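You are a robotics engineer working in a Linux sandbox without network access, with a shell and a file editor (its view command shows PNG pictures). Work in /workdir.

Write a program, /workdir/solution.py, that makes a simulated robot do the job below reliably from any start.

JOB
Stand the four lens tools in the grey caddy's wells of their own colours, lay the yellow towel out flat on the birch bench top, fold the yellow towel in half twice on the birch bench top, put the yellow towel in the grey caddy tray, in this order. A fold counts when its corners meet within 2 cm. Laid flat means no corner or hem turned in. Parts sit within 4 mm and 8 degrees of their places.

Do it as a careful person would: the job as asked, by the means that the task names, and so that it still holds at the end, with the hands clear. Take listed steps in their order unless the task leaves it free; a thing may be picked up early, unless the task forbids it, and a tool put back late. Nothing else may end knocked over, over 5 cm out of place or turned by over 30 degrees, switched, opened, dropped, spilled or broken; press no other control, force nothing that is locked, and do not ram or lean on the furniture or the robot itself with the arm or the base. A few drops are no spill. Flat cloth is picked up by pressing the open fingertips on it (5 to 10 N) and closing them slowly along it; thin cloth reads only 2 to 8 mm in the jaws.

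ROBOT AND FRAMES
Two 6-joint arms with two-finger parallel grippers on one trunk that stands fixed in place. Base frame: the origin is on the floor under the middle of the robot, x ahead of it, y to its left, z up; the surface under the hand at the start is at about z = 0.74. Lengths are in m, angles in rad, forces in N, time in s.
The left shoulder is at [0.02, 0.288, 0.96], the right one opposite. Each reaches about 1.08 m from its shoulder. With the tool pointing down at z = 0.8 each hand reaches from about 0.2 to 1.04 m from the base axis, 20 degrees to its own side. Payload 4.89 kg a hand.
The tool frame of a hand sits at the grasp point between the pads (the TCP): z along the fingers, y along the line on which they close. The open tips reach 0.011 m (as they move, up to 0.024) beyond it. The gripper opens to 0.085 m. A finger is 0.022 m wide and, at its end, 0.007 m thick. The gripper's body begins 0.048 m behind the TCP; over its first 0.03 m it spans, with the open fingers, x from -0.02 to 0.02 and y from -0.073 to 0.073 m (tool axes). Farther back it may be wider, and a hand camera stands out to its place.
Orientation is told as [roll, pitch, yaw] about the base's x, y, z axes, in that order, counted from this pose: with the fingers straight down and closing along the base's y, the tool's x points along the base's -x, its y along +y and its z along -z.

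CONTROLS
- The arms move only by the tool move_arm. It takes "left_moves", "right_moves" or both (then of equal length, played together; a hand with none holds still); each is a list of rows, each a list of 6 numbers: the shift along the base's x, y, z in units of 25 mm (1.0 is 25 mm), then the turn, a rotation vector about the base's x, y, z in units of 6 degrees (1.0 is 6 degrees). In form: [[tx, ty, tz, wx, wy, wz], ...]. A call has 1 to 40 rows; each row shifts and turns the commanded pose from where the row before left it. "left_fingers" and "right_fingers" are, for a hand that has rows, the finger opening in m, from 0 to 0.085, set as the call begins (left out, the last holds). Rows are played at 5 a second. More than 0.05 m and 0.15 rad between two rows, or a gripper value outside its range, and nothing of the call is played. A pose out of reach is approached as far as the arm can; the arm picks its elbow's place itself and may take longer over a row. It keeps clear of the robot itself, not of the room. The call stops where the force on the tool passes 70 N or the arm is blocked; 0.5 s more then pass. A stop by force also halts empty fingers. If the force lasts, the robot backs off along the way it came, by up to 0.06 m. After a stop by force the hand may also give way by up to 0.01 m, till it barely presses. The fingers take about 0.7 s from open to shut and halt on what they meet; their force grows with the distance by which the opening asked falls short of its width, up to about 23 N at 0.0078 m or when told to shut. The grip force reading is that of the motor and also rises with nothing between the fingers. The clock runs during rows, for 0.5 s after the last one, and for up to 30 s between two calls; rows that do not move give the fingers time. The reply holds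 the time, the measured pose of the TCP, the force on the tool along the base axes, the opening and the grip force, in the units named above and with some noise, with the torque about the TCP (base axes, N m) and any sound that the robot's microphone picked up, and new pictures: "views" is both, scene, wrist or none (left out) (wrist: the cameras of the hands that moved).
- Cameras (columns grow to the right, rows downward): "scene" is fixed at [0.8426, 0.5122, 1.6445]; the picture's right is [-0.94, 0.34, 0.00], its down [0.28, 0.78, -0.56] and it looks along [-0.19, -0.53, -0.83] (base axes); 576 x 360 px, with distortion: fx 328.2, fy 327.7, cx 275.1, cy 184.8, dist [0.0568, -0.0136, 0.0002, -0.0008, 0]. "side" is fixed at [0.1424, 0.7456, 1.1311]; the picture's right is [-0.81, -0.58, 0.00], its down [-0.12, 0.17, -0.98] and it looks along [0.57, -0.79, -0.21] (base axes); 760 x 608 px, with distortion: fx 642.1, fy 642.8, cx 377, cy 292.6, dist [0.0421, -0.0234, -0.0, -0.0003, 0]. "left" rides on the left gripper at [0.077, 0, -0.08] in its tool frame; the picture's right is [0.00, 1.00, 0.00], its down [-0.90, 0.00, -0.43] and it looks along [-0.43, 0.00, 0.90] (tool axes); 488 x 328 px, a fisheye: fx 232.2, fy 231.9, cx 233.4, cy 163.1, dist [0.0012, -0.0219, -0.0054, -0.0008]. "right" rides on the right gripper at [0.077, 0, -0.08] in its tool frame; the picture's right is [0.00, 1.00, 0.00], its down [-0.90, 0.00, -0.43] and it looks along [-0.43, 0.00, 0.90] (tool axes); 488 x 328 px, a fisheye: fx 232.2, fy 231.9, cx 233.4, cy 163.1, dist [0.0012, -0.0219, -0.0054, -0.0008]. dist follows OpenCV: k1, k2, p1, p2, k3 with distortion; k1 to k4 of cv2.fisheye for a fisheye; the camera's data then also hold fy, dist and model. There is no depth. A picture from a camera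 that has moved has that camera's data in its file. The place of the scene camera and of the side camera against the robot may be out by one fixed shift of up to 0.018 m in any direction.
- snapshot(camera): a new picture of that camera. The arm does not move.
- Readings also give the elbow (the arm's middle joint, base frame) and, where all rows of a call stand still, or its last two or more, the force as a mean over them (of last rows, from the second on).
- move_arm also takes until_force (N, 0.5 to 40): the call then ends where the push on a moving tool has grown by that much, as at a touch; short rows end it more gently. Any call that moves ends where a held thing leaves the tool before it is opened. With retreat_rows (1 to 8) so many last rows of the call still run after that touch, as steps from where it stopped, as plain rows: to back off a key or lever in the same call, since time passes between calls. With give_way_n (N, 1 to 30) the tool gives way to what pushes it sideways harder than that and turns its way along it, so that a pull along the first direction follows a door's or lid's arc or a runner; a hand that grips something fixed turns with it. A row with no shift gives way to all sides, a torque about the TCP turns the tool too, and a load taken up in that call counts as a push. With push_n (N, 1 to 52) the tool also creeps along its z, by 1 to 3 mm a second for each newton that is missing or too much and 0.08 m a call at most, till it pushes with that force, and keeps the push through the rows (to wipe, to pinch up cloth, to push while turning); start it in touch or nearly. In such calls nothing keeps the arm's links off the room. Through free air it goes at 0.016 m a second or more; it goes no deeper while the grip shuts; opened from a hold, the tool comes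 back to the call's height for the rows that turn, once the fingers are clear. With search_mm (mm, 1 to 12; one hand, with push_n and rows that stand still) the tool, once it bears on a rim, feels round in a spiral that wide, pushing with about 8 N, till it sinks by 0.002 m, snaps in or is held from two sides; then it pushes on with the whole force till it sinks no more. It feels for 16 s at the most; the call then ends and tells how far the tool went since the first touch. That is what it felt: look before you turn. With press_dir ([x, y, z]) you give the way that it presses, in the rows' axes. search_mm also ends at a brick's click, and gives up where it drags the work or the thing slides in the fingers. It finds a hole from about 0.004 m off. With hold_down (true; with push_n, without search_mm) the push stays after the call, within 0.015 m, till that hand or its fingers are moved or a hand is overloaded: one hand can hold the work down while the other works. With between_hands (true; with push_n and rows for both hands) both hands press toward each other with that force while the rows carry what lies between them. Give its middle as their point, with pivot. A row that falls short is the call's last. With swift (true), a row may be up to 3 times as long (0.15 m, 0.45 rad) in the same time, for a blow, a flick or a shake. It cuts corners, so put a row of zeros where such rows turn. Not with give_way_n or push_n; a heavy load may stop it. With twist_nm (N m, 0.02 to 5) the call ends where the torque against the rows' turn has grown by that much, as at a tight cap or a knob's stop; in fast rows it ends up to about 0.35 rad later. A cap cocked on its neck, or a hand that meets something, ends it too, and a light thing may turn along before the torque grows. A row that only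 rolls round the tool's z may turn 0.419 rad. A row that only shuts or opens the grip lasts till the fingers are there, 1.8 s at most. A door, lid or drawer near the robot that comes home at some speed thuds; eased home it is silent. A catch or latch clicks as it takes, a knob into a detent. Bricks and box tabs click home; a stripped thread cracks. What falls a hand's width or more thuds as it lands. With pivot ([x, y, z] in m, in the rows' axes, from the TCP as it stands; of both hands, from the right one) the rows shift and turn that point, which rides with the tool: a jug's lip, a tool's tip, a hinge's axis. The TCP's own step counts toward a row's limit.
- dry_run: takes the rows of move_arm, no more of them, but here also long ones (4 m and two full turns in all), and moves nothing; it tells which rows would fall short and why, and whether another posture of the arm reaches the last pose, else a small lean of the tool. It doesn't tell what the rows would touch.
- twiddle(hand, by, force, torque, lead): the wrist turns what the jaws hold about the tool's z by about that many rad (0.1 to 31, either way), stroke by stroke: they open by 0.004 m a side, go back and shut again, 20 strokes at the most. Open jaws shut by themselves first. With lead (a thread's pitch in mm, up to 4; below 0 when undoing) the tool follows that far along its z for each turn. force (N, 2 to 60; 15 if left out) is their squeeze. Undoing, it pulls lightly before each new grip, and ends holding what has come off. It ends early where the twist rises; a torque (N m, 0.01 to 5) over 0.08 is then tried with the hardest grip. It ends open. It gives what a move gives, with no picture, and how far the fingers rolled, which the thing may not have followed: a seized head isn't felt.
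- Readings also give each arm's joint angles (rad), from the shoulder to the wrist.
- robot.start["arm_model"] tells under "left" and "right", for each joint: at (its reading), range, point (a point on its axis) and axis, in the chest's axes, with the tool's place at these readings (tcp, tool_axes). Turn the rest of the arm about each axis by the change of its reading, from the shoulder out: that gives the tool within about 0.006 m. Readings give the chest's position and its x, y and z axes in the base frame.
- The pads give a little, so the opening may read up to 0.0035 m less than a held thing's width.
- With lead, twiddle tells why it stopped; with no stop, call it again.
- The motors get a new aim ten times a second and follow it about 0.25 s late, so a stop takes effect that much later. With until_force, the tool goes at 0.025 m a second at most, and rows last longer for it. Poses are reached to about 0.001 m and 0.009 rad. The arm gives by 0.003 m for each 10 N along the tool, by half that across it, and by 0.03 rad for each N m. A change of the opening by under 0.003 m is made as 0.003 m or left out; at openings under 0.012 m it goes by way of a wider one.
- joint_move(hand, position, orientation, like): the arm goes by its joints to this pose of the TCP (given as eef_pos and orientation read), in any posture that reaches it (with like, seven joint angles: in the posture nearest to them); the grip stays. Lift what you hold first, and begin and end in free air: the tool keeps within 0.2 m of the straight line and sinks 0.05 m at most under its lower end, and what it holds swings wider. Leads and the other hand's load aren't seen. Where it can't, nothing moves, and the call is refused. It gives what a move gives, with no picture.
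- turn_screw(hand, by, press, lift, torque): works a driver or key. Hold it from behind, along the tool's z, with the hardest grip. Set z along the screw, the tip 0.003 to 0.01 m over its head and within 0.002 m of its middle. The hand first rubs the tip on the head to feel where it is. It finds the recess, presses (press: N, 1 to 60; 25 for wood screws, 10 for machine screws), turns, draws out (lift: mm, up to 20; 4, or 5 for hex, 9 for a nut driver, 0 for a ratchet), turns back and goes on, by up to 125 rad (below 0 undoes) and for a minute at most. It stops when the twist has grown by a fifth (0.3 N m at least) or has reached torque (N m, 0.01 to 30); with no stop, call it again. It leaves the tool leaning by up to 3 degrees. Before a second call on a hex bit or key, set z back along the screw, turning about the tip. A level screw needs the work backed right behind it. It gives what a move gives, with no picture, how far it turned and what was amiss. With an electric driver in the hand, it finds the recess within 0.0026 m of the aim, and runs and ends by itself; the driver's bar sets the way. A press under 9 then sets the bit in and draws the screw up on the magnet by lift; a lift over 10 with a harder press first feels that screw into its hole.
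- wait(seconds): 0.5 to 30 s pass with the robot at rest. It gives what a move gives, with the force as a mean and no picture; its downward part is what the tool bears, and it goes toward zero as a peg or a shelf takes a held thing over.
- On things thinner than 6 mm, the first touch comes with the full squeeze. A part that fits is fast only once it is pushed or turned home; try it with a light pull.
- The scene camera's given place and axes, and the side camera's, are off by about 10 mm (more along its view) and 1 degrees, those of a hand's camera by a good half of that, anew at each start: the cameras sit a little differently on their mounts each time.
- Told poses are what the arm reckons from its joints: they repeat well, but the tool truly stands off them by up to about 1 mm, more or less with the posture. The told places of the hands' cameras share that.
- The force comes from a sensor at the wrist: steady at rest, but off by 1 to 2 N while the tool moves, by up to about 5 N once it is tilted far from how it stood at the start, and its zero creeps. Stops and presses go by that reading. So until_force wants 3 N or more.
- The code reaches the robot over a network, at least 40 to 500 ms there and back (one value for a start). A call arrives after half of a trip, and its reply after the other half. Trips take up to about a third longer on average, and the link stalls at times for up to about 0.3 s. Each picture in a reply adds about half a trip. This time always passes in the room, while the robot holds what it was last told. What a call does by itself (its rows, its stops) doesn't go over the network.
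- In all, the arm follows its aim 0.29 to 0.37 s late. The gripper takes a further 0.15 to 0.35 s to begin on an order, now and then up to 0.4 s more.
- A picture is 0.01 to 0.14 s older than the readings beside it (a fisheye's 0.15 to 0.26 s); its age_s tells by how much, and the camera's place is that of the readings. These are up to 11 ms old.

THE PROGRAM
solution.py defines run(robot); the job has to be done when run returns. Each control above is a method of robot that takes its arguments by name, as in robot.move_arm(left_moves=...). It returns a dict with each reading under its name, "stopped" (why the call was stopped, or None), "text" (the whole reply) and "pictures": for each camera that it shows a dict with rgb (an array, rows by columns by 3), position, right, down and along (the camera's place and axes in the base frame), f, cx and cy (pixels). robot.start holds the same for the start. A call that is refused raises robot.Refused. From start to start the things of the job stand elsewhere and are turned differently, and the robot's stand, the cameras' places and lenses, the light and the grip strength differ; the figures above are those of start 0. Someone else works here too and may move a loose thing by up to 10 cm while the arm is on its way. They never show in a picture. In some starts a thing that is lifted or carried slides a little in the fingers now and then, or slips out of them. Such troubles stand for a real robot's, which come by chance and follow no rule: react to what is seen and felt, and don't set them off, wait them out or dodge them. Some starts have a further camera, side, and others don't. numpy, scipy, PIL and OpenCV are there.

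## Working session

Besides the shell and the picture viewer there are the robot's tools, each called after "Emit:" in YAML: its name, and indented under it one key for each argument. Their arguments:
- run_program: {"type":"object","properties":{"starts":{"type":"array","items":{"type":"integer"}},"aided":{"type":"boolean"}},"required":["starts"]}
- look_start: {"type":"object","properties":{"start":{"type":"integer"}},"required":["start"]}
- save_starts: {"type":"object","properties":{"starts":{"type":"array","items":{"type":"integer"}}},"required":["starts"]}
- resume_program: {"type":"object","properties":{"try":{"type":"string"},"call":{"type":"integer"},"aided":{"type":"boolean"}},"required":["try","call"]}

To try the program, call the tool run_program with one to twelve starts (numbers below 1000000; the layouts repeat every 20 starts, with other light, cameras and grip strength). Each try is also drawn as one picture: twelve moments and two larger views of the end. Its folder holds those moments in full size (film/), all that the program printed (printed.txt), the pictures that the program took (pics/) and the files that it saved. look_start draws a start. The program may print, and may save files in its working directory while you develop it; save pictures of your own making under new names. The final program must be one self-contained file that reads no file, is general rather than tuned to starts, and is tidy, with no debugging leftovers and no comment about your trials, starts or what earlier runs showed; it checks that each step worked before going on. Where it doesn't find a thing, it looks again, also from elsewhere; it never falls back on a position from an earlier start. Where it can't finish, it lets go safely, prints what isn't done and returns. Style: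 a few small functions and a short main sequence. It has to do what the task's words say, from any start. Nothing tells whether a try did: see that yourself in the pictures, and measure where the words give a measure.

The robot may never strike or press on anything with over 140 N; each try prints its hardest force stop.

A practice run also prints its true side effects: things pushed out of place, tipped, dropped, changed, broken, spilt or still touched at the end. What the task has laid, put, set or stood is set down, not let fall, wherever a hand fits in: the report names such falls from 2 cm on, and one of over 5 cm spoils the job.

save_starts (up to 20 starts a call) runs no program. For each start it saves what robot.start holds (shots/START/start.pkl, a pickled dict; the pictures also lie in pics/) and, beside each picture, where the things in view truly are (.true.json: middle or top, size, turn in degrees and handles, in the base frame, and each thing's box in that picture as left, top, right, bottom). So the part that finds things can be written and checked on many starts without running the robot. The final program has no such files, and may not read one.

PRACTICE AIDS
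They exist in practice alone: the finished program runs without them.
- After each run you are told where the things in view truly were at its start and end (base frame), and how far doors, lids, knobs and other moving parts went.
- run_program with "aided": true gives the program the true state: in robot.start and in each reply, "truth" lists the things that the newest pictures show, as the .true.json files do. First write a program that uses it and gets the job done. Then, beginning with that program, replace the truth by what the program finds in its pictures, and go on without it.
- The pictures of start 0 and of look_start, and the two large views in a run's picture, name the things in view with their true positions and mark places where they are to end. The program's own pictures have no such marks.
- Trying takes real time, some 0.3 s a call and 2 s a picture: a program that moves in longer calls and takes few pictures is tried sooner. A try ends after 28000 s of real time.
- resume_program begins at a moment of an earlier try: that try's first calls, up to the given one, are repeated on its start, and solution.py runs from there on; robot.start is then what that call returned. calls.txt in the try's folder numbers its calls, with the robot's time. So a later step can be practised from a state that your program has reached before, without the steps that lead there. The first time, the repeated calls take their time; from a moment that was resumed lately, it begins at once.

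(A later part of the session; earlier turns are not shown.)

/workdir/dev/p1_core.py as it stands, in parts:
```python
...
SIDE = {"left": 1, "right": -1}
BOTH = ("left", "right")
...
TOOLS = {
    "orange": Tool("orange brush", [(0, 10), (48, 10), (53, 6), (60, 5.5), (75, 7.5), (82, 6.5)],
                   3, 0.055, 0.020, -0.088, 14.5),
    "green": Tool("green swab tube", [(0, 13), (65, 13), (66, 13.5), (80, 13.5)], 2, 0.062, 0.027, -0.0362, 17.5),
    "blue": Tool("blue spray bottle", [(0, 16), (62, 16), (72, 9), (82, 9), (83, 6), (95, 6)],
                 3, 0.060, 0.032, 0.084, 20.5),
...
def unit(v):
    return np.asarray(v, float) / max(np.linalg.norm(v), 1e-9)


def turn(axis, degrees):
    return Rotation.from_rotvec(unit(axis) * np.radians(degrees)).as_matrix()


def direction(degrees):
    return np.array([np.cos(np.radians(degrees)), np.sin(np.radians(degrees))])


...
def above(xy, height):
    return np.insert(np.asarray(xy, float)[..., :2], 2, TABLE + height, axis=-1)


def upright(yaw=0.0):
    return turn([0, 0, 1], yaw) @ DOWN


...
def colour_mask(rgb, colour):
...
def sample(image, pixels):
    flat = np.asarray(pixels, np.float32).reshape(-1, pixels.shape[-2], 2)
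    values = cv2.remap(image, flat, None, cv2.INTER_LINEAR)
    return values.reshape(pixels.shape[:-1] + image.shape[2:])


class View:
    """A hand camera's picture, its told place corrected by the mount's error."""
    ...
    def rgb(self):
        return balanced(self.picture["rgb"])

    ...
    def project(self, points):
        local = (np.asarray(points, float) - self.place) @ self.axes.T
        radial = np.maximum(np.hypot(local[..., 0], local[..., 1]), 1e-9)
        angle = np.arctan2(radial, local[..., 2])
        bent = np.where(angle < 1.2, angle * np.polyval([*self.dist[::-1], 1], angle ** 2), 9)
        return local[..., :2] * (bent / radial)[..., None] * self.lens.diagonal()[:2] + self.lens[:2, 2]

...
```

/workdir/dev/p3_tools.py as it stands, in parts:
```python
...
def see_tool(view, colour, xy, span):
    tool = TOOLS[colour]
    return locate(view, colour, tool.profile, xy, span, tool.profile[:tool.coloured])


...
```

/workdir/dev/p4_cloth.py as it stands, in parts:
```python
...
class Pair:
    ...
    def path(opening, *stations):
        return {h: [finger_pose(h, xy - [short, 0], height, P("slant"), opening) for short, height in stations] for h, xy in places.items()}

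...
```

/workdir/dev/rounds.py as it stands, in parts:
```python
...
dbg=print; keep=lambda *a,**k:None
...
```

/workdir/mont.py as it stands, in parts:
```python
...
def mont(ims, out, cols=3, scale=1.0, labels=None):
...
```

View /tmp/a.png

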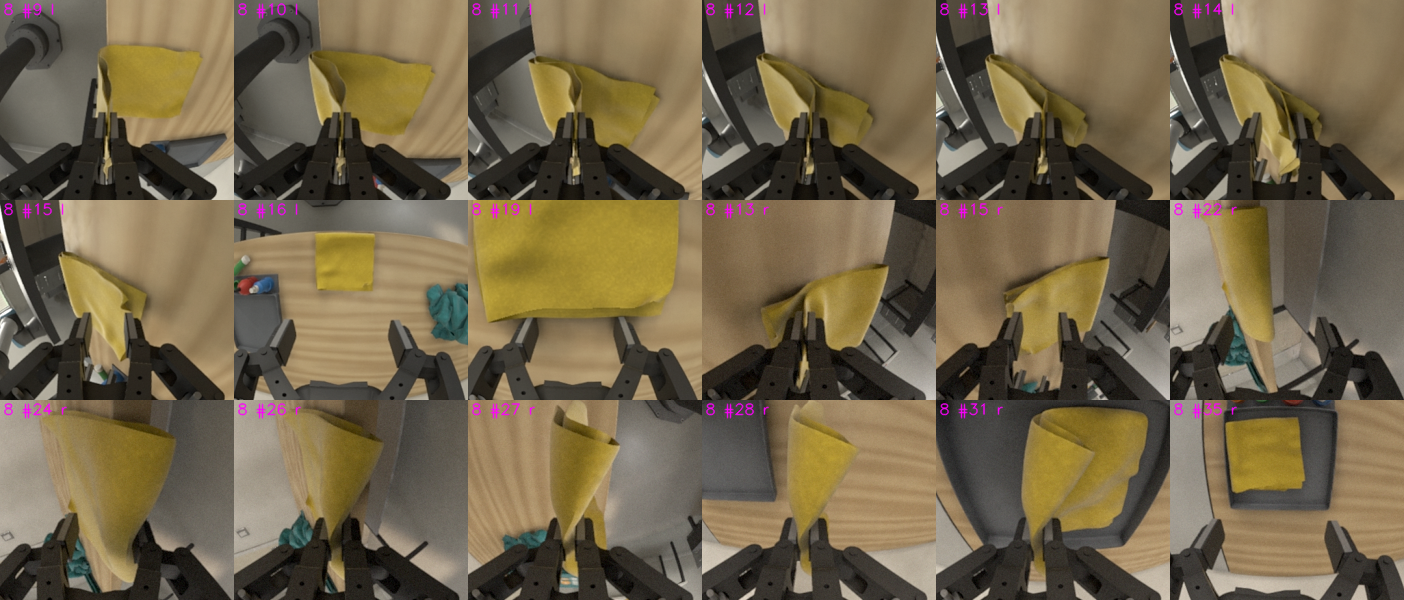

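```bash
cd /workdir/dev; grep -E '^#3 ' ../runs/039_start8/dbg.txt | cut -c1-500; python3 - <<'EOF'
import pickle,numpy as np
L=pickle.load(open('../runs/039_start8/log.pkl','rb'))
for e in L:
    if e['tag']=='pic' and e['n'] in (3,4,7,8,13,22):
        print(e['n'],e['st']['left_joint angles'],e['st']['right_joint angles'])
        if e['n']==3: print([l for l in e['st']['text'].split('\n') if 'reach' in l])
import glob
s=pickle.load(open(glob.glob('../shots/*/start.pkl')[0],'rb'))
m=s['arm_model']
for h in m:
    print(h)
    print(m[h] if not isinstance(m[h],dict) else {k:(v if k!='joints' else '') for k,v in m[h].items()})
    if isinstance(m[h],dict) and 'joints' in m[h]:
        for j in m[h]['joints']: print('  ',j)
EOF
cat mock.py | head -80
```

```text
#3 t=423.7 r=13 19 L [0.492, 0.2116, 0.7492] [61, -8, -104] F[-1.0, 1.2, 0.5] w0.0705/0 R [0.491, 0.0891, 0.7377] [-61, -8, 104] F[-0.3, 2.6, -0.9] w0.0705/0 {'views': 'wrist', 'left_fingers': 0.07, 'right_fingers': 0.07} left hand out of reach, approached as far as the arm can: row 19 (row 19: joint 4 at its end (1 is at the shou
3 [0.033, 1.216, 0.0, 2.499, 4.77, 1.321, -1.555] [0.82, 1.089, 0.0, 1.923, 4.028, 2.007, -1.154]
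['left hand out of reach, approached as far as the arm can: row 19 (row 19: joint 4 at its end (1 is at the shoulder); short by 0.012 m and 0.0 rad)']
4 [0.023, 1.14, 0.0, 2.347, 4.533, 1.311, -1.557] [0.719, 1.101, 0.0, 1.817, 3.946, 1.918, -1.21]
7 [0.019, 1.114, 0.0, 2.429, 4.595, 1.307, -1.562] [0.752, 1.045, 0.0, 1.887, 3.957, 1.95, -1.199]
8 [0.01, 0.047, 0.0, 2.368, 2.676, 1.29, -1.562] [0.628, 0.435, 0.0, 1.881, 2.693, 1.492, -0.958]
13 [-0.01, 1.082, 0.0, 0.873, 1.166, 1.3, -1.574] [0.391, 1.192, 0.0, 0.628, 1.433, 1.119, -1.194]
22 [-0.445, -0.112, 0.0, 2.021, 1.911, 1.566, -0.443] [0.915, 1.121, 0.0, 1.737, 3.847, 2.087, -1.1]
left
{'at': [0.11886, 0.21293, 0.0, 1.70292, 1.91655, 1.57115, 0.11781], 'range': [[-2.96706, 2.96706], [-1.65806, 1.95477], [0.0, 0.0], [0.03491, 2.86234], [-1.15192, 4.76475], [-2.96706, 2.96706], [-3.05433, 3.05433]], 'point': [[0.06, 0.42, 0.0], [0.0436, 0.283, 0.0], [0.0436, 0.283, 0.0], [0.1483, 0.4024, 0.4154], [0.5146, 0.3587, 0.2828], [0.4996, 0.2326, 0.2828], [0.599, 0.2207, 0.1829]], 'axis': [[0.0, 0.0, -1.0], [0.1185, 0.993, 0.0], [0.0, 0.0, 0.0], [0.1185, 0.993, 0.0], [-0.1185, -0.993, 0.0], [0.993, -0.1185, 0.0008], [-0.0008, -0.0002, 1.0]], 'slides': [False, False, False, False, False, False, False], 'tcp': [0.5991, 0.2208, 0.0409], 'tool_axes': [[-1.0, 0.0009, -0.0008], [0.0009, 1.0, 0.0002], [0.0008, 0.0002, -1.0]]}
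right
{'at': [-0.06772, 0.39828, 0.0, 1.5132, 1.91131, 1.57045, -0.06824], 'range': [[-2.96706, 2.96706], [-1.65806, 1.95477], [0.0, 0.0], [0.03491, 2.86234], [-1.15192, 4.76475], [-2.96706, 2.96706], [-3.05433, 3.05433]], 'point': [[0.06, -0.42, 0.0], [0.0693, -0.2823, 0.0], [0.0693, -0.2823, 0.0], [0.2249, -0.4242, 0.3917], [0.5936, -0.4492, 0.2608], [0.6022, -0.3225, 0.2608], [0.7019, -0.3292, 0.1608]], 'axis': [[0.0, 0.0, 1.0], [0.0677, 0.9977, 0.0], [0.0, 0.0, 0.0], [0.0677, 0.9977, 0.0], [-0.0677, -0.9977, 0.0], [-0.9977, 0.0677, 0.0001], [-0.0001, 0.0004, -1.0]], 'slides': [False, False, False, False, False, False, False], 'tcp': [0.7019, -0.3291, 0.0187], 'tool_axes': [[-1.0, -0.0005, 0.0001], [-0.0005, 1.0, 0.0004], [-0.0001, 0.0004, -1.0]]}
"""Kinematic stand-in with painted pictures: only for catching exceptions and unreachable poses."""
import sys,pickle,os,time; import numpy as np, cv2
from scipy.spatial.transform import Rotation as Rot
os.makedirs('/tmp/mock',exist_ok=True); src=open('/workdir/solution.py').read(); os.chdir('/tmp/mock')
S={}; exec(compile(src,'/workdir/solution.py','exec'),S)
bx,by=(float(a) for a in sys.argv[1:3]); front=bx-0.3325; wells=np.array([front+0.134,by-0.5,0])
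st0=pickle.load(open('/workdir/shots/0/start.pkl','rb')); P0=st0['pictures']['left']
COL=dict(red=(170,35,40),orange=(210,100,20),green=(40,120,50),blue=(30,80,170))
class Refused(Exception): pass
class Mock:
    Refused=Refused
    def __init__(s):
        s.p={h:np.array(st0[h+'_eef_pos']) for h in ('left','right')}; s.R={h:S['DOWN'].copy() for h in s.p}; s.w={h:0.085 for h in s.p}
        s.tools={c:np.array([front+0.05,wells[1]-0.1+0.1*i,0.74]) for i,c in enumerate(COL)}; s.held=None; s.t=0; s.n=0; s.cloth={h:False for h in s.p}
        c=np.array([front+0.19,wells[1]+0.34]); a=0.156
        T=S['turn']([0,0,1],-20)[:2,:2]; sq=[(a,a),(a,-a),(-a,-a),(-a,a)]
        s.shapes=[c+np.array(q) for q in ([(0.1,0),(0.03,0.03),(0,0.1),(-0.1,0.02),(-0.02,-0.1)],[(-0.14,0.21),(-0.14,-0.21),(0.08,0.02)])+([(a,a),(a,-a),(-a+0.03,-a),(-a+0.03,a)],)+(sq,)*int(sys.argv[3])+(np.array([(a,a/2),(a,-a/2),(-a,-a/2),(-a,a/2)])+[-0.062,0.0],np.array(sq)/2+[0.016,0.0],[(0.17,-0.26),(0.17,-0.42),(0.01,-0.42),(0.01,-0.26)])]
        s.start=s.state('both',[])
    def pic(s,h):
        R,p=s.R[h],s.p[h]; ax=np.array([[0,1,0],[-0.9026,0,-0.4305],[-0.4305,0,0.9026]])@R.T
        d=dict(P0,position=p+R@[0.077,0,-0.08],right=ax[0],down=ax[1],along=ax[2]); v=S['View'](d,np.zeros(6))
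        im=np.full((328,488,3),90,np.uint8); px=np.mgrid[0:328,0:488][::-1].reshape(2,-1).T
        if not hasattr(s,'loc'): s.loc=v.rays(px)@ax.T
        r=s.loc@ax; xy=v.place[:2]+r[:,:2]*((0.74-v.place[2])/np.minimum(r[:,2:],-1e-3)); f=im.reshape(-1,3)
        f[(xy[:,0]>front)&(xy[:,0]<front+0.665)&(xy[:,1]>by-0.7)&(xy[:,1]<by+0.7)]=(190,157,107)
        f[(abs(xy[:,0]-wells[0]-0.114)<0.14)&(abs(xy[:,1]-wells[1])<0.118)]=(60,60,62)
        f[np.linalg.norm(xy-[front+0.22,wells[1]+0.66],axis=1)<0.1]=(30,110,110)
        m=cv2.fillPoly(np.zeros((2000,2000),np.uint8),[np.round((s.shapes[0]+[0,1])*1000).astype(np.int32)],1)
        ij=np.clip(np.round((xy+[0,1])*1000),0,1999).astype(int); f[m[ij[:,1],ij[:,0]]>0]=(190,160,45)
        a=np.linspace(0,6.283,24); ring=np.c_[np.cos(a),np.sin(a),0*a]; discs=[]
        for c,t in S['TOOLS'].items():
            discs+=[(np.r_[S['well_place'](wells,c),0.74+z],t.well_radius/1000,COL[c]) for z in np.linspace(0.003,0.0265,12)]
            pr=np.array(t.profile)/1000
            discs+=[(s.tools[c]+[0,0,z],np.interp(z,*pr.T),COL[c] if z<=pr[t.coloured-1,0] else (220,220,220)) for z in np.linspace(0,pr[-1,0],40)]
        for c,r,col in sorted(discs,key=lambda d:d[0][2]):
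            q=v.project(c+r*ring)
            if abs(q).max()<900: cv2.fillConvexPoly(im,np.round(q*16).astype(np.int32),col,cv2.LINE_AA,4)
        return dict(d,rgb=im)
    def state(s,views,hands,stopped=None):
        d=dict(t=s.t,stopped=stopped,text='',pictures={h:s.pic(h) for h in (s.p if views=='both' else hands if views=='wrist' else [])})
        for h in s.p:
            d.update({h+'_eef_pos':s.p[h].round(4).tolist(),h+'_orientation':Rot.from_matrix(s.R[h]@S['DOWN']).as_euler('xyz').round(3).tolist(),h+'_ft_force':[0,0,0],h+'_moment':[0,0,0],h+'_gripper_width':s.w[h],h+'_gripper_force':0 if s.w[h]>0.01 and not (s.held and h=="right") else 30})
        return d
    def snapshot(s,camera): return dict(stopped=None,text='',pictures={camera:s.pic(camera)})
    def move_arm(s,views='none',**k):
        hands=[h for h in s.p if h+'_moves' in k]; stopped=None; drop=False
        assert len({len(k[h+'_moves']) for h in hands})==1
        for h in hands:
            rows=np.array(k[h+'_moves']); assert len(rows)<=40 and np.linalg.norm(rows[:,:3],axis=1).max()<=2 and np.linalg.norm(rows[:,3:],axis=1).max()*6<=8.59
            w=k.get(h+'_fingers')
            if w is not None:
                assert 0<=w<=0.085; s.w[h]=w
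                near=[c for c,q in s.tools.items() if np.linalg.norm(q[:2]-s.p[h][:2])<0.01 and s.p[h][2]<q[2]+0.08]
                if w==0 and near: s.held=near[0]; s.w[h]=S['TOOLS'][near[0]].grip_width
                elif w==0: s.cloth[h]='push_n' in k or s.p[h][0]<front+0.03; s.w[h]=0.002*s.cloth[h]
                else:
                    drop|=s.cloth[h]; s.cloth[h]=False
                    if h=='right': s.held=None
                s.pre={**getattr(s,'pre',{}),h:w}
            for i,r in enumerate(rows):
                d=r[:3]*0.025
                if 'until_force' in k and ((s.held and s.tools[s.held][2]+d[2]<0.743) or (s.cloth[h] and i>4 and len(hands)>1)): stopped='force'; break
                s.p[h]=s.p[h]+d; s.R[h]=Rot.from_rotvec(r[3:]*6,degrees=True).as_matrix()@s.R[h]
                if h=='right' and s.held: s.tools[s.held]=s.tools[s.held]+d
                if np.linalg.norm(S['wrist_joints'](h,s.p[h],s.R[h])[-1]-S['shoulder'](h))>0.815: print('REACH',s.n+1,i,h,s.p[h].round(3),s.R[h][:,2].round(2))
            if 'push_n' in k: s.p[h][2]=0.7655
        if drop and len(s.shapes)>1: s.shapes.pop(0)
        if not S['arms_apart']({h:(s.p[h],s.R[h]) for h in s.p}): print('NEAR',s.n+1)
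        s.t+=0.6+0.2*len(rows); s.n+=1
        return s.state(views,hands,stopped)
S['run'](Mock()); print('done')
```

```bash
cd /workdir/dev; cat > ik.py <<'EOF'
import pickle,glob,numpy as np
from scipy.spatial.transform import Rotation as Rot
from scipy.optimize import least_squares
_s=pickle.load(open('/workdir/shots/0/start.pkl','rb')); M=_s['arm_model']; IDX=[0,1,3,4,5,6]
def fk(h,q,joints=False):
    m=M[h]; R=np.eye(3); t=np.zeros(3); pts=[]
    for k,i in enumerate(IDX):
        a=np.array(m['axis'][i]); a=a/np.linalg.norm(a); p=np.array(m['point'][i]); pts.append(R@p+t+[0,0,0.96])
        r=Rot.from_rotvec(a*(q[k]-m['at'][i])).as_matrix(); t=t+R@(p-r@p); R=R@r
    if joints: return pts
    return R@m['tcp']+t+[0,0,0.96], R@np.array(m['tool_axes']).T
def ik(h,p,R,q0=None):
    q0=np.array(M[h]['at'])[IDX] if q0 is None else q0
    def f(q):
        a,b=fk(h,q); return np.r_[a-p,0.2*Rot.from_matrix(b@R.T).as_rotvec()]
    r=least_squares(f,q0,method='lm',xtol=1e-6,ftol=1e-6); return r.x,np.linalg.norm(r.fun)
def margin(h,q):
    rg=np.array(M[h]['range'])[IDX]; m=np.minimum(q-rg[:,0],rg[:,1]-q); return m.min(),IDX[m.argmin()]
def track(h,p,R,n=8):
    q=np.array(M[h]['at'])[IDX]; p0,R0=fk(h,q); rv=Rot.from_matrix(R@R0.T).as_rotvec()
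    for t in np.linspace(0,1,n+1)[1:]: q,e=ik(h,p0+t*(p-p0),Rot.from_rotvec(t*rv).as_matrix()@R0,q)
    return q,e
EOF
python3 - <<'EOF'
import sys; sys.path.insert(0,'/workdir/dev')
from ik import *
exec(open('/workdir/dev/p1_core.py').read()); exec(open('/workdir/dev/p2_rig.py').read())
def splayed(yaw, splay): return turn([*direction(yaw + 90), 0], -splay) @ upright(yaw)
def finger_pose(hand, xy, height, slant, opening=0.0,splay=16):
    rotation = turn([0, 1, 0], -slant) @ splayed(-90 * SIDE[hand], splay)
    return above(xy, height) - rotation @ [0, -SIDE[hand] * opening / 2, 0.024 - 1.8 * opening ** 2], rotation
q,e=track('left',*finger_pose('left',[0.556,0.208],-0.04,60,0.07)); print(q.round(3),e)
for front,y in ((0.41,0.11),(0.41,-0.04),(0.46,-0.04),(0.46,0.16),(0.56,0.16)):
  for h in BOTH:
    for splay in (16,30):
      out=[]
      for slant in (60,55,50,45,40,35):
        q,e=track(h,*finger_pose(h,[front-0.055,y+0.058*SIDE[h]],-0.035,slant,0.07,splay),4); m=margin(h,q)
        out.append('%d: %.2f(%d)'%(slant,*m))
      print(front,y,h,splay,*out, np.round(fk(h,q,True)[3:],2).tolist())
EOF
python3 - <<'EOF'
import json,glob
for s in range(20):
    f=glob.glob('/workdir/shots/%d/**/*scene*.true.json'%s,recursive=True)
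    if not f: continue
    t=json.load(open(f[0])); t=t if isinstance(t,list) else t.get('things',t)
    b=[x for x in t if 'bench' in x['name']]
    print(s,b[0].get('top') if b else None,end='; ')
EOF
```

```text
[ 0.024  1.145  2.346  4.542  1.312 -1.559] 2.7627018098457075e-14
0.41 0.11 left 16 60: -0.38(4) 55: -0.27(4) 50: -0.14(4) 45: 0.02(4) 40: 0.13(3) 35: 0.13(3) [[0.19, 0.38, 0.87], [0.16, 0.26, 0.87], [0.3, 0.21, 0.85]]
0.41 0.11 left 30 60: -0.60(4) 55: -0.48(4) 50: -0.35(4) 45: -0.19(4) 40: -0.00(4) 35: 0.08(3) [[0.17, 0.42, 0.85], [0.17, 0.29, 0.85], [0.31, 0.25, 0.84]]
0.41 0.11 right 16 60: 0.57(4) 55: 0.65(3) 50: 0.63(3) 45: 0.61(3) 40: 0.61(3) 35: 0.60(3) [[0.28, -0.16, 0.87], [0.19, -0.08, 0.87], [0.3, 0.01, 0.85]]
0.41 0.11 right 30 60: 0.28(4) 55: 0.37(4) 50: 0.46(4) 45: 0.55(3) 40: 0.54(3) 35: 0.54(3) [[0.28, -0.22, 0.84], [0.2, -0.12, 0.84], [0.31, -0.03, 0.84]]
0.41 -0.04 left 16 60: 0.33(4) 55: 0.43(4) 50: 0.47(3) 45: 0.45(3) 40: 0.44(3) 35: 0.44(3) [[0.26, 0.24, 0.87], [0.18, 0.14, 0.87], [0.3, 0.06, 0.85]]
0.41 -0.04 left 30 60: 0.04(4) 55: 0.13(4) 50: 0.24(4) 45: 0.35(4) 40: 0.38(3) 35: 0.38(3) [[0.26, 0.29, 0.84], [0.19, 0.18, 0.84], [0.31, 0.1, 0.84]]
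0.41 -0.04 right 16 60: -0.01(4) 55: 0.10(4) 50: 0.22(4) 45: 0.28(3) 40: 0.27(3) 35: 0.26(3) [[0.23, -0.32, 0.87], [0.17, -0.21, 0.87], [0.3, -0.14, 0.85]]
0.41 -0.04 right 30 60: -0.28(4) 55: -0.18(4) 50: -0.06(4) 45: 0.07(4) 40: 0.22(4) 35: 0.22(3) [[0.22, -0.37, 0.84], [0.18, -0.25, 0.84], [0.31, -0.18, 0.84]]
0.46 -0.04 left 16 60: 0.36(4) 55: 0.47(4) 50: 0.53(3) 45: 0.51(3) 40: 0.51(3) 35: 0.51(3) [[0.3, 0.24, 0.87], [0.23, 0.14, 0.87], [0.35, 0.06, 0.85]]
0.46 -0.04 left 30 60: 0.12(4) 55: 0.23(4) 50: 0.34(4) 45: 0.46(4) 40: 0.46(3) 35: 0.46(3) [[0.3, 0.29, 0.84], [0.24, 0.18, 0.84], [0.36, 0.1, 0.84]]
0.46 -0.04 right 16 60: 0.07(4) 55: 0.19(4) 50: 0.32(4) 45: 0.35(3) 40: 0.34(3) 35: 0.35(3) [[0.27, -0.32, 0.87], [0.22, -0.2, 0.87], [0.35, -0.14, 0.85]]
0.46 -0.04 right 30 60: -0.13(4) 55: -0.01(4) 50: 0.12(4) 45: 0.26(4) 40: 0.30(3) 35: 0.30(3) [[0.26, -0.37, 0.84], [0.23, -0.24, 0.84], [0.36, -0.18, 0.84]]
0.46 0.16 left 16 60: -0.42(4) 55: -0.28(4) 50: -0.12(4) 45: 0.07(4) 40: 0.14(3) 35: 0.14(3) [[0.21, 0.41, 0.87], [0.21, 0.29, 0.87], [0.35, 0.26, 0.85]]
0.46 0.16 left 30 60: -0.41(4) 55: -0.27(4) 50: -0.11(4) 45: 0.08(4) 40: 0.11(3) 35: 0.11(3) [[0.19, 0.45, 0.86], [0.22, 0.32, 0.86], [0.36, 0.3, 0.84]]
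0.46 0.16 right 16 60: 0.73(4) 55: 0.83(3) 50: 0.81(3) 45: 0.80(3) 40: 0.79(3) 35: 0.79(3) [[0.33, -0.11, 0.87], [0.24, -0.03, 0.87], [0.35, 0.06, 0.85]]
0.46 0.16 right 30 60: 0.47(4) 55: 0.56(4) 50: 0.65(4) 45: 0.73(3) 40: 0.72(3) 35: 0.72(3) [[0.34, -0.17, 0.84], [0.25, -0.07, 0.84], [0.36, 0.02, 0.84]]
0.56 0.16 left 16 60: 0.04(4) 55: 0.19(4) 50: 0.35(4) 45: 0.35(3) 40: 0.36(3) 35: 0.37(3) [[0.31, 0.42, 0.87], [0.31, 0.29, 0.87], [0.45, 0.26, 0.85]]
0.56 0.16 left 30 60: 0.08(4) 55: 0.23(4) 50: 0.35(3) 45: 0.35(3) 40: 0.35(3) 35: 0.37(3) [[0.3, 0.46, 0.86], [0.32, 0.33, 0.86], [0.46, 0.3, 0.84]]
0.56 0.16 right 16 60: 0.78(4) 55: 0.89(4) 50: 0.95(3) 45: 0.94(3) 40: 0.94(3) 35: 0.95(3) [[0.41, -0.12, 0.87], [0.33, -0.02, 0.87], [0.45, 0.06, 0.85]]
0.56 0.16 right 30 60: 0.59(4) 55: 0.68(4) 50: 0.78(4) 45: 0.88(3) 40: 0.88(3) 35: 0.89(3) [[0.42, -0.17, 0.84], [0.35, -0.07, 0.84], [0.46, 0.02, 0.84]]
0 [0.852, 0.2, 0.74]; 1 [0.902, 0.25, 0.74]; 2 [0.802, 0.3, 0.74]; 3 [0.852, 0.35, 0.74]; 4 [0.852, 0.2, 0.74]; 5 [0.802, 0.15, 0.74]; 6 [0.802, 0.2, 0.74]; 7 [0.902, 0.15, 0.74]; 8 [0.902, 0.35, 0.74]; 9 [0.952, 0.3, 0.74]; 10 [0.803, 0.35, 0.74]; 11 [0.852, 0.25, 0.74]; 12 [0.902, 0.3, 0.74]; 13 [0.853, 0.3, 0.74]; 14 [0.902, 0.2, 0.74]; 15 [0.852, 0.35, 0.74]; 16 [0.852, 0.2, 0.74]; 17 [0.903, 0.3, 0.74]; 18 [0.753, 0.3, 0.74]; 19 [0.852, 0.35, 0.74]; 
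```

```bash
cd /workdir/dev; python3 st.py 030 | cut -c1-220; cat rounds.py; python3 rounds.py 030 57,58,59,60,61,63,66 0.55
```

```text
56:  o feet(-16 -18 -27 -30) o feet(-17 -18 -28 -30) o feet(-16 -18 -27 -30) o feet(-16 -18 -27 -30) o feet(-17 -18 -27 -30) o feet(-16 -18 -28 -30) o feet(-17 -18 -28 -30) o feet(-16 -18 -28 -30) GIVEUP not in its well:
57:  o. g. b. r. feet(2 4 -5 1) feet(1 4 -8 1) feet(1 3 -5 1) feet(1 3 -5 1) feet(1 3 -6 1) feet(1 3 -6 1) feet(1 4 -4 1) 0.31 D 0.55 D 0.68 D 0.78 D 0.78 GIVEUP time
58:  o. g. b. r. feet(0 1 2 0) 0.31 D 0.39 D 0.77 D 0.72 D 0.68 D 0.76 miss D 0.79 1.01*
     FOLD1 t=418 sides 315 161 321 157 gaps 2 0 5 8 [5, 19], 0.758 2 2 {}
     FOLD2 t=462 sides 161 168 157 163 gaps 4 2 5 4 [6, 6, 12, 14, 17, 20], 0.768 6 4 {}
     TRAY t=487 sides 155 154 161 156 gaps 3 3 3 4 [1, 6, 6, 26, 31, 32], 0.771 1000 6000 6000 26000 31000 32000 {}
59:  o. g. b. r. feet(2 3 -3 1) 0.26 D 0.64 D 0.75 D 0.81 miss D 0.84 miss D 0.85 miss D 0.83 GIVEUP time
60:  o....... g.. b. r. feet(2 4 2 1) 0.25 D 0.30 0.20 D 0.49 D 0.73 0.98 D 0.86 GIVEUP time
61:  o. g. b. r... feet(1 4 0 0) 0.26 D 0.62 miss D 0.80 D 0.82 1.00*
     FOLD1 t=371 sides 316 160 316 158 gaps 2 1 7 2 [10, 18], 0.757 2 3 {}
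     FOLD2 t=421 sides 158 171 167 147 gaps 5 4 19 6 [17, 18, 24, 30, 41, 44], 0.766 4 4 {}
     TRAY t=453 sides 140 156 168 165 gaps 4 1 4 14 [15, 15, 21, 27, 34, 39], 0.782 15000 15000 21000 27000 34000 39000 {}
62:  o... g. b. r. feet(1 1 -12 0) feet(2 2 -13 0) feet(1 2 -15 0) feet(1 1 -15 0) feet(2 2 -13 0) feet(1 2 -13 0) feet(2 2 -13 1) feet(2 1 -14 -1) GIVEUP not in its well: blue spray bottle
63:  o. g. b. r. feet(1 3 -3 1) 0.24 miss D 0.41 miss D 0.49 D 0.38 D 0.81 1.01*
     FOLD1 t=423 sides 318 159 316 158 gaps 2 1 8 6 [6, 7], 0.755 3 3 {}
     FOLD2 t=474 sides 160 160 162 161 gaps 5 2 3 5 [4, 5, 7, 7, 8, 9], 0.762 5 5 {}
     TRAY t=503 sides 154 154 162 165 gaps 4 6 2 13 [2, 6, 7, 22, 24, 27], 0.774 2000 6000 7000 22000 24000 27000 {}
66:  o. b. r. g. feet(2 2 2 0) 0.27 D 0.64 D 0.81 D 0.83 1.01*
     FOLD1 t=348 sides 317 159 328 158 gaps 2 0 5 12 [10, 19], 0.757 3 3 {}
     FOLD2 t=400 sides 166 179 168 165 gaps 3 9 14 4 [14, 19, 21, 34, 48, 54], 0.761 3 4 {}
     TRAY t=433 sides 172 168 194 156 gaps 3 1 15 2 [12, 32, 36, 39, 68, 70], 0.775 12000 32000 36000 39000 68000 70000 {}
67:  o... g. b. r. feet(1 2 -13 1) feet(1 2 -13 2) feet(0 2 -12 1) feet(0 2 -12 1) feet(0 3 -13 1) feet(1 3 -11 1) feet(1 3 -12 1) feet(0 2 -11 1) GIVEUP not in its well: blue spray bottle
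68:  o... g... b........................ feet(1 3 -27 -30) b........................ feet(1 3 -26 -30) b. r. feet(1 3 -5 1) feet(1 3 -6 1) feet(2 2 -5 1) b feet(1 2 1 2) GIVEUP time
69:  o. g. b. r... feet(3 4 -9 0) feet(2 3 -10 1) feet(2 3 -10 1) feet(3 3 -10 0) feet(3 4 -9 0) feet(2 3 -11 1) feet(2 4 -10 0) feet(2 3 -10 0) GIVEUP not in its well: blue spray bottle
import sys,pickle,glob; sys.path.insert(0,'..')
from mont import *
dbg=print; keep=lambda *a,**k:None
exec(''.join(open(f).read() for f in 'p1_core.py p2_rig.py p3_tools.py p4_cloth.py'.split()))
def topdown(v,c,half=0.26,res=0.002,z=0.003):
    a=np.arange(half,-half,-res); X,Y=np.meshgrid(c[0]+a,c[1]+a,indexing='ij')
    im=sample(np.ascontiguousarray(v.picture['rgb'][...,::-1]),v.project(np.dstack([X,Y,np.full(X.shape,TABLE+z)]))).copy()
    f=lambda p:(int(round((c[1]+half-p[1])/res)),int(round((c[0]+half-p[0])/res)))
    return im,f
def towel(st): return next((t for t in st.get('truth') or [] if t['name']=='yellow towel'),None)
def panels(run,half=0.23,res=0.002):
    L=pickle.load(open(run+'/log.pkl','rb')); out=[]; lab=[]; last=None
    m=[e for e in L if e['tag']=='mounts'][0]
    for e in L:
        if e['tag']=='pic' and 'left' in e['st']['pictures']: last=e
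        if e['tag']=='plan':
            v=View(last['st']['pictures']['left'],m['mounts']['left']); o=e['outline']
            im,f=topdown(v,(o.max(0)+o.min(0))/2,half,res)
            t=towel(last['st'])
            if t:
                for k,p in enumerate(t['own_corners']): cv2.circle(im,f(p),3,(0,0,255),1)
            for h,p in e['plans'].items():
                d=(p['rotation']@[0,p['opening']/2,0])[:2]; cv2.line(im,f(p['xy']-d),f(p['xy']+d),(255,0,0) if h=='left' else (0,140,0),2)
            out.append(im); lab.append('%s #%d %.2f/%.2f'%(run.split('start')[-1],last['n'],cover(o),t['lies_open'] if t else 0))
    return out,lab
if __name__=='__main__':
    runs=sorted(glob.glob('../runs/%s_start*'%sys.argv[1]),key=lambda r:int(r.split('start')[-1].split('_')[0]))
    if len(sys.argv)>2: runs=[r for r in runs if r.split('start')[-1] in sys.argv[2].split(',')]
    P=[panels(r) for r in runs]; P=[p for p in P if p[0]]; n=min(10,max(len(p[0]) for p in P)); ims=[];labs=[]
    for o,l in P:
        pad=(-len(o))%n; ims+=o+[np.zeros((9,9,3),np.uint8)]*pad; labs+=l+['']*pad
    mont(ims,'/tmp/a.png',n,float(sys.argv[3]) if len(sys.argv)>3 else 0.85,labs)
```

View /tmp/a.png

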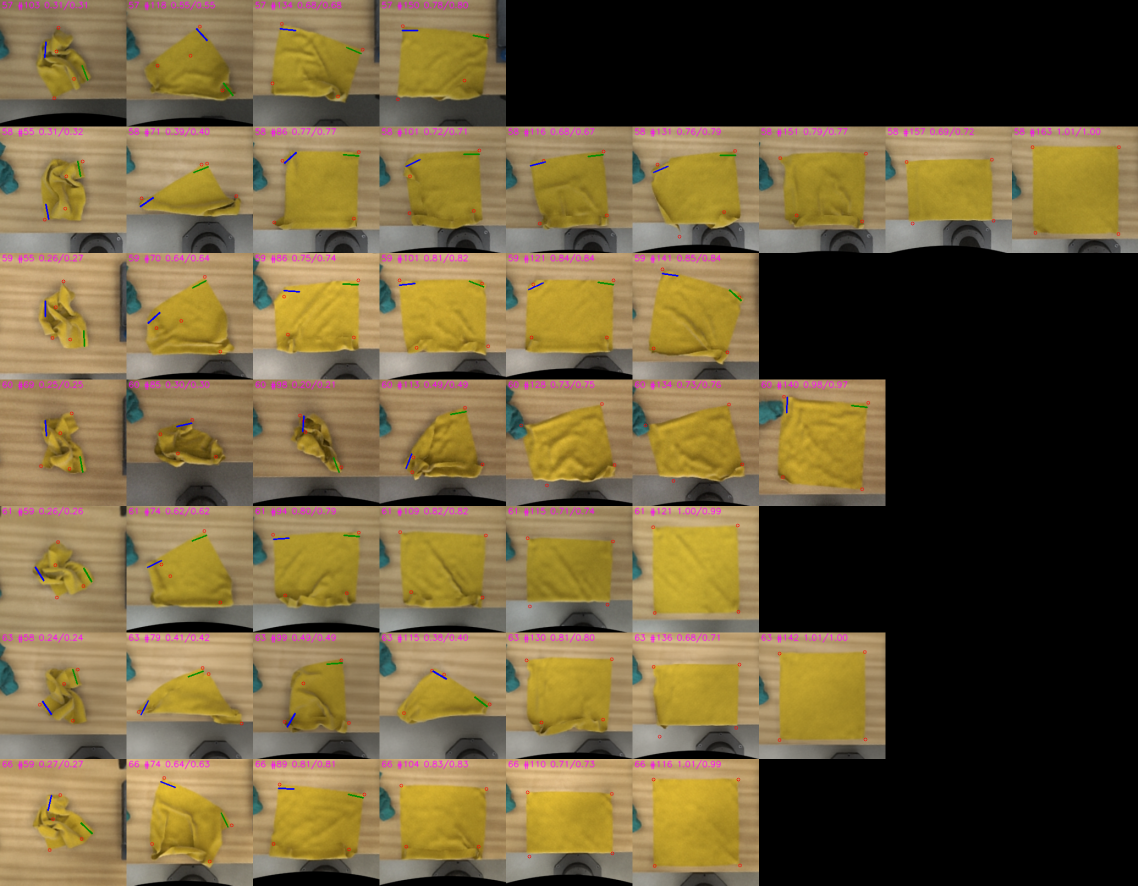

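```bash
cd /workdir/dev; cat > /tmp/b.py <<'EOF'
import sys,pickle,re; sys.argv=['x']
exec(open('rounds.py').read().split("if __name__")[0])
ims=[];labs=[]
for s,key,k in ((62,'inspect',0),(67,'inspect',0),(69,'inspect',0),(58,'inspect',0),(68,'pick blue',0),(62,'pick blue',0)):
    run='../runs/030_start%d'%s; n=0; ns=[]
    for l in open(run+'/dbg.txt'):
        if l.startswith('#'): n=int(l.split()[0][1:])
        if l.startswith(key): ns.append(n)
    e=[e for e in pickle.load(open(run+'/log.pkl','rb')) if e['tag']=='pic' and e['n']==ns[k]][0]
    v=View(e['st']['pictures']['right'],np.zeros(6)); t=[t for t in e['st']['truth'] if 'blue' in t['name']][0]
    c=v.project(np.array(t['middle'])+[0,0,0.01]).astype(int); r=45
    crop=lambda im:cv2.resize(im[max(c[1]-r,0):c[1]+r,c[0]-r:c[0]+r],None,fx=2.6,fy=2.6,interpolation=cv2.INTER_NEAREST)
    ims+=[crop((v.rgb[...,::-1]*150).clip(0,255).astype(np.uint8)),crop(np.dstack([colour_mask(v.rgb,'blue')*255]*3))]; labs+=['%d %s'%(s,key),'']
    p=np.array(t['middle']); d=unit(v.place[:2]-p[:2]); foot=p[2]-0.0475
    print(s,[sample(v.rgb,v.project(np.array([[*(p[:2]+rr*d),foot+z]]))).round(2).tolist()[0] for z,rr in ((0.05,0.016),(0.064,0.0146),(0.067,0.0125),(0.07,0.0104),(0.077,0.009))])
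mont(ims,'/tmp/a.png',6,1,labs)
EOF
python3 /tmp/b.py | sed 's/0000000[0-9]*//g; s/9999999[0-9]*//g' | cut -c1-400
```

```text
Traceback (most recent call last):
  File "/tmp/b.py", line 11, in <module>
    c=v.project(np.array(t['middle'])+[0,0,0.01]).astype(int); r=45
                         ~^^^^^^^^^^
KeyError: 'middle'
```

View /tmp/a.png

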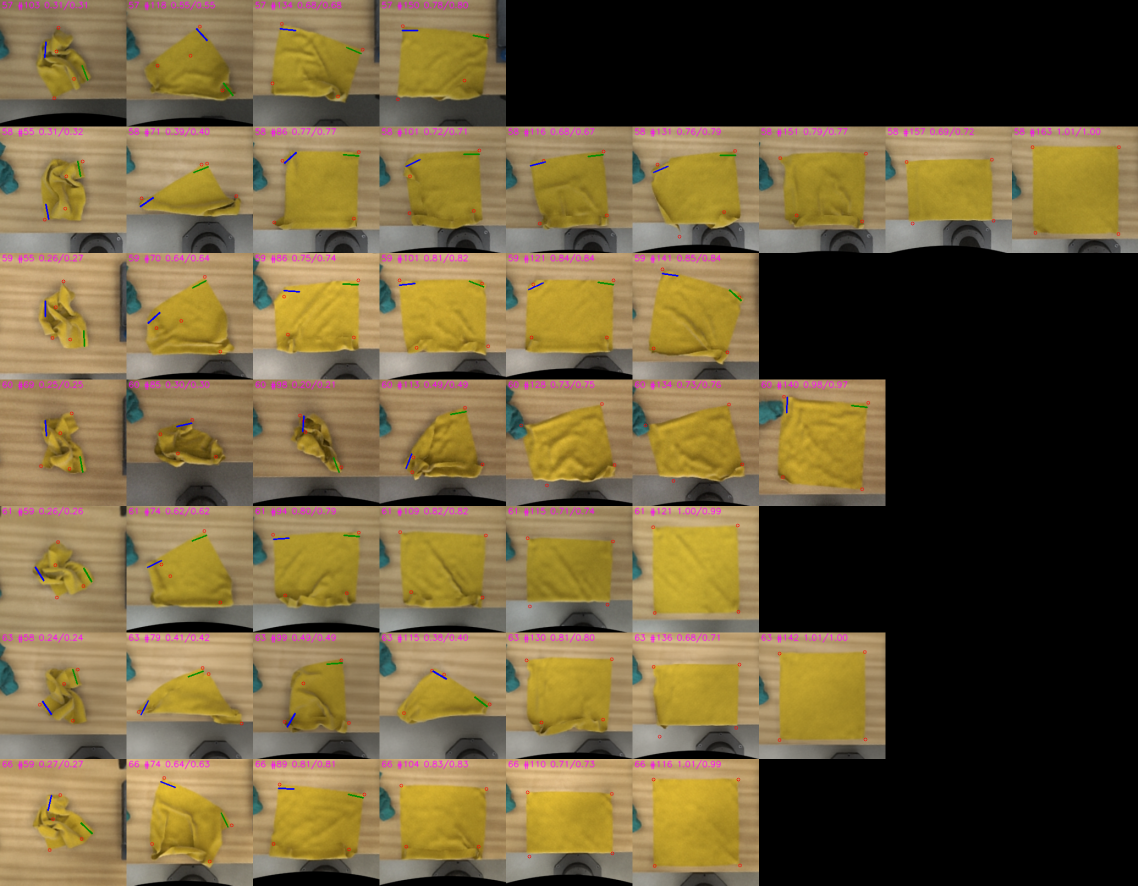

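```bash
cd /workdir/dev; python3 - <<'EOF'
import pickle
e=[e for e in pickle.load(open('../runs/030_start62/log.pkl','rb')) if e['tag']=='pic'][10]
print([t for t in e['st']['truth'] if 'blue' in t['name']])
EOF
sed -i "s/t\['middle'\]/t.get('centre') or t.get('center') or t.get('position')/g; s/.round(2).tolist()\[0\]/.astype(float).round(2).tolist()[0]/" /tmp/b.py; python3 /tmp/b.py | cut -c1-400
```

```text
[{'name': 'blue spray bottle', 'centre': [0.581, -0.374, 0.787], 'size': [0.032, 0.032, 0.095], 'yaw': 29.0, 'tilt': 0, 'foot_top_z': [0.74, 0.835]}]
62 [[0.28, 0.5, 0.72], [0.49, 0.52, 0.55], [0.54, 0.53, 0.5], [0.54, 0.52, 0.48], [0.54, 0.51, 0.47]]
67 [[0.28, 0.53, 0.77], [0.52, 0.53, 0.51], [0.52, 0.5, 0.46], [0.54, 0.51, 0.46], [0.54, 0.52, 0.46]]
69 [[0.34, 0.68, 1.03], [0.53, 0.51, 0.47], [0.42, 0.41, 0.37], [0.38, 0.36, 0.32], [0.34, 0.33, 0.29]]
58 [[0.27, 0.48, 0.71], [0.37, 0.63, 0.92], [0.35, 0.62, 0.92], [0.36, 0.6, 0.88], [1.12, 1.02, 0.88]]
68 [[0.36, 0.49, 0.65], [0.31, 0.57, 0.83], [0.31, 0.55, 0.81], [0.4, 0.58, 0.76], [0.98, 0.92, 0.82]]
62 [[0.41, 0.62, 0.89], [0.47, 0.75, 1.07], [0.44, 0.71, 1.0], [1.18, 1.15, 1.08], [0.94, 0.9, 0.8]]
```

View /tmp/a.png

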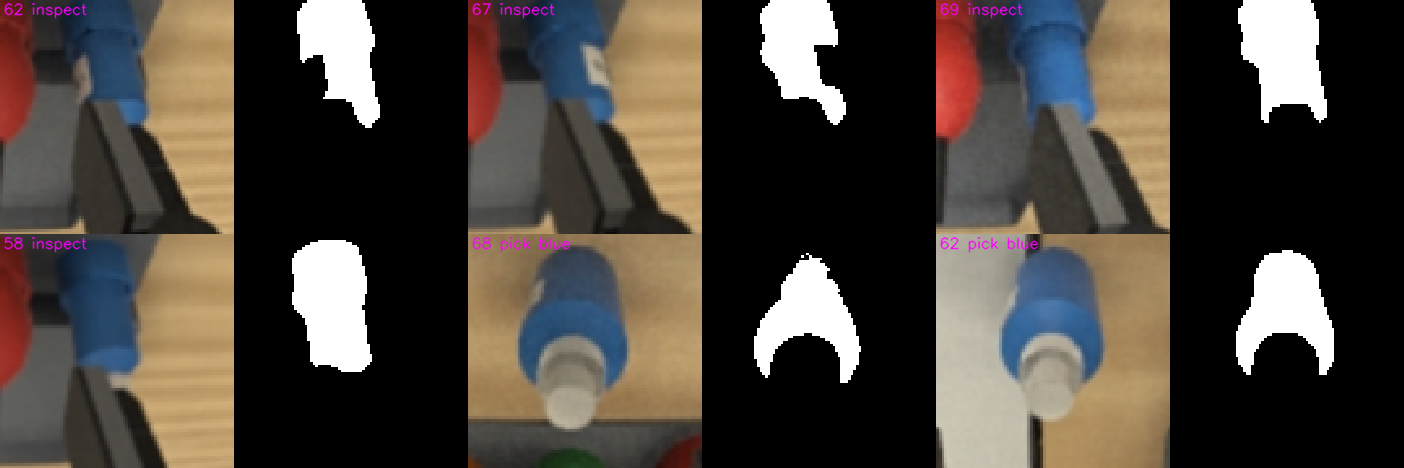

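```bash
cd /workdir/dev; cat > pk.py <<'EOF'
import sys,pickle,re,glob,os; sys.argv=['x']
exec(open('rounds.py').read().split("if __name__")[0])
if not os.path.exists('/tmp/picks.pkl'):
    out=[]
    for run in sorted(glob.glob('../runs/0[0-3]*_start*')):
        if not os.path.exists(run+'/log.pkl') or not os.path.exists(run+'/dbg.txt'): continue
        n=0; ns=[]; mount=None
        for l in open(run+'/dbg.txt'):
            if l.startswith('#'): n=int(l.split()[0][1:])
            if l.startswith('calibrated right'): mount=np.array(eval(re.search(r'\[.*\]',l)[0]))[:6]
            if l.startswith('pick '): ns.append((n,l.split()[1]))
        if not ns or mount is None: continue
        L={e['n']:e for e in pickle.load(open(run+'/log.pkl','rb')) if e['tag']=='pic'}
        for n,c in ns:
            if n in L:
                t=[t for t in L[n]['st'].get('truth') or [] if t['name'].startswith(c)]
                if t and t[0].get('tilt',0)<5: out.append((run,n,c,mount,L[n]['st']['pictures']['right'],np.array(t[0]['centre'][:2])))
    pickle.dump(out,open('/tmp/picks.pkl','wb'))
D=pickle.load(open('/tmp/picks.pkl','rb')); base=colour_mask; rng=np.random.default_rng(0)
def test(c,label):
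    E=[];S=[]
    for run,n,col,mount,pic,xy in D:
        if col!=c: continue
        v=View(pic,mount); p,s=see_tool(v,c,xy+rng.uniform(-0.003,0.003,2),0.012); d=unit(xy-v.place[:2]); E.append([(p-xy)@d,(p-xy)@[-d[1],d[0]]]); S.append(s)
    E=np.array(E)*1000; print(c,label,len(E),'mean',E.mean(0).round(1),'sd',E.std(0).round(1),'worst',np.sort(E[:,0])[[0,1,2,-3,-2,-1]].round(1),'share',np.percentile(S,[0,10,50]).round(2))
for c in TOOLS: test(c,'now')
for k in (1.35,1.2,1.1):
    def colour_mask(rgb,colour,k=k):
        r,g,b=rgb[...,0],rgb[...,1],rgb[...,2]
        return ((b>k*r)&(b>(1+(k-1)*0.4)*g)&(b-r>0.06)).astype(np.uint8) if colour=='blue' else base(rgb,colour)
    test('blue',k)
EOF
time python3 pk.py
```

```text
orange now 56 mean [-1.1 -0.1] sd [0.9 0.7] worst [-4.  -2.6 -2.4  0.7  0.8  0.8] share [0.66 0.68 0.71]
green now 56 mean [-0.8  0. ] sd [0.8 0.8] worst [-2.8 -2.2 -2.1  0.5  0.8  0.8] share [0.22 0.25 0.35]
blue now 61 mean [0.1 0.1] sd [1.5 0.8] worst [-2.5 -1.6 -1.4  4.   5.5  6.5] share [0.35 0.39 0.53]
red now 57 mean [-0.4  0.1] sd [0.7 0.8] worst [-2.1 -1.6 -1.4  1.   1.1  1.4] share [0.68 0.79 0.85]
blue 1.35 61 mean [-0.3  0.1] sd [0.7 0.8] worst [-2.6 -1.6 -1.4  0.8  0.8  1. ] share [0.44 0.47 0.6 ]
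blue 1.2 61 mean [-0.3  0.1] sd [0.7 0.8] worst [-2.5 -1.6 -1.5  0.8  0.9  1. ] share [0.46 0.56 0.67]
blue 1.1 61 mean [-0.3  0.1] sd [0.7 0.8] worst [-2.5 -1.6 -1.4  0.8  0.9  0.9] share [0.42 0.62 0.7 ]
real	0m30.623s
user	0m21.567s
sys	0m6.673s
```

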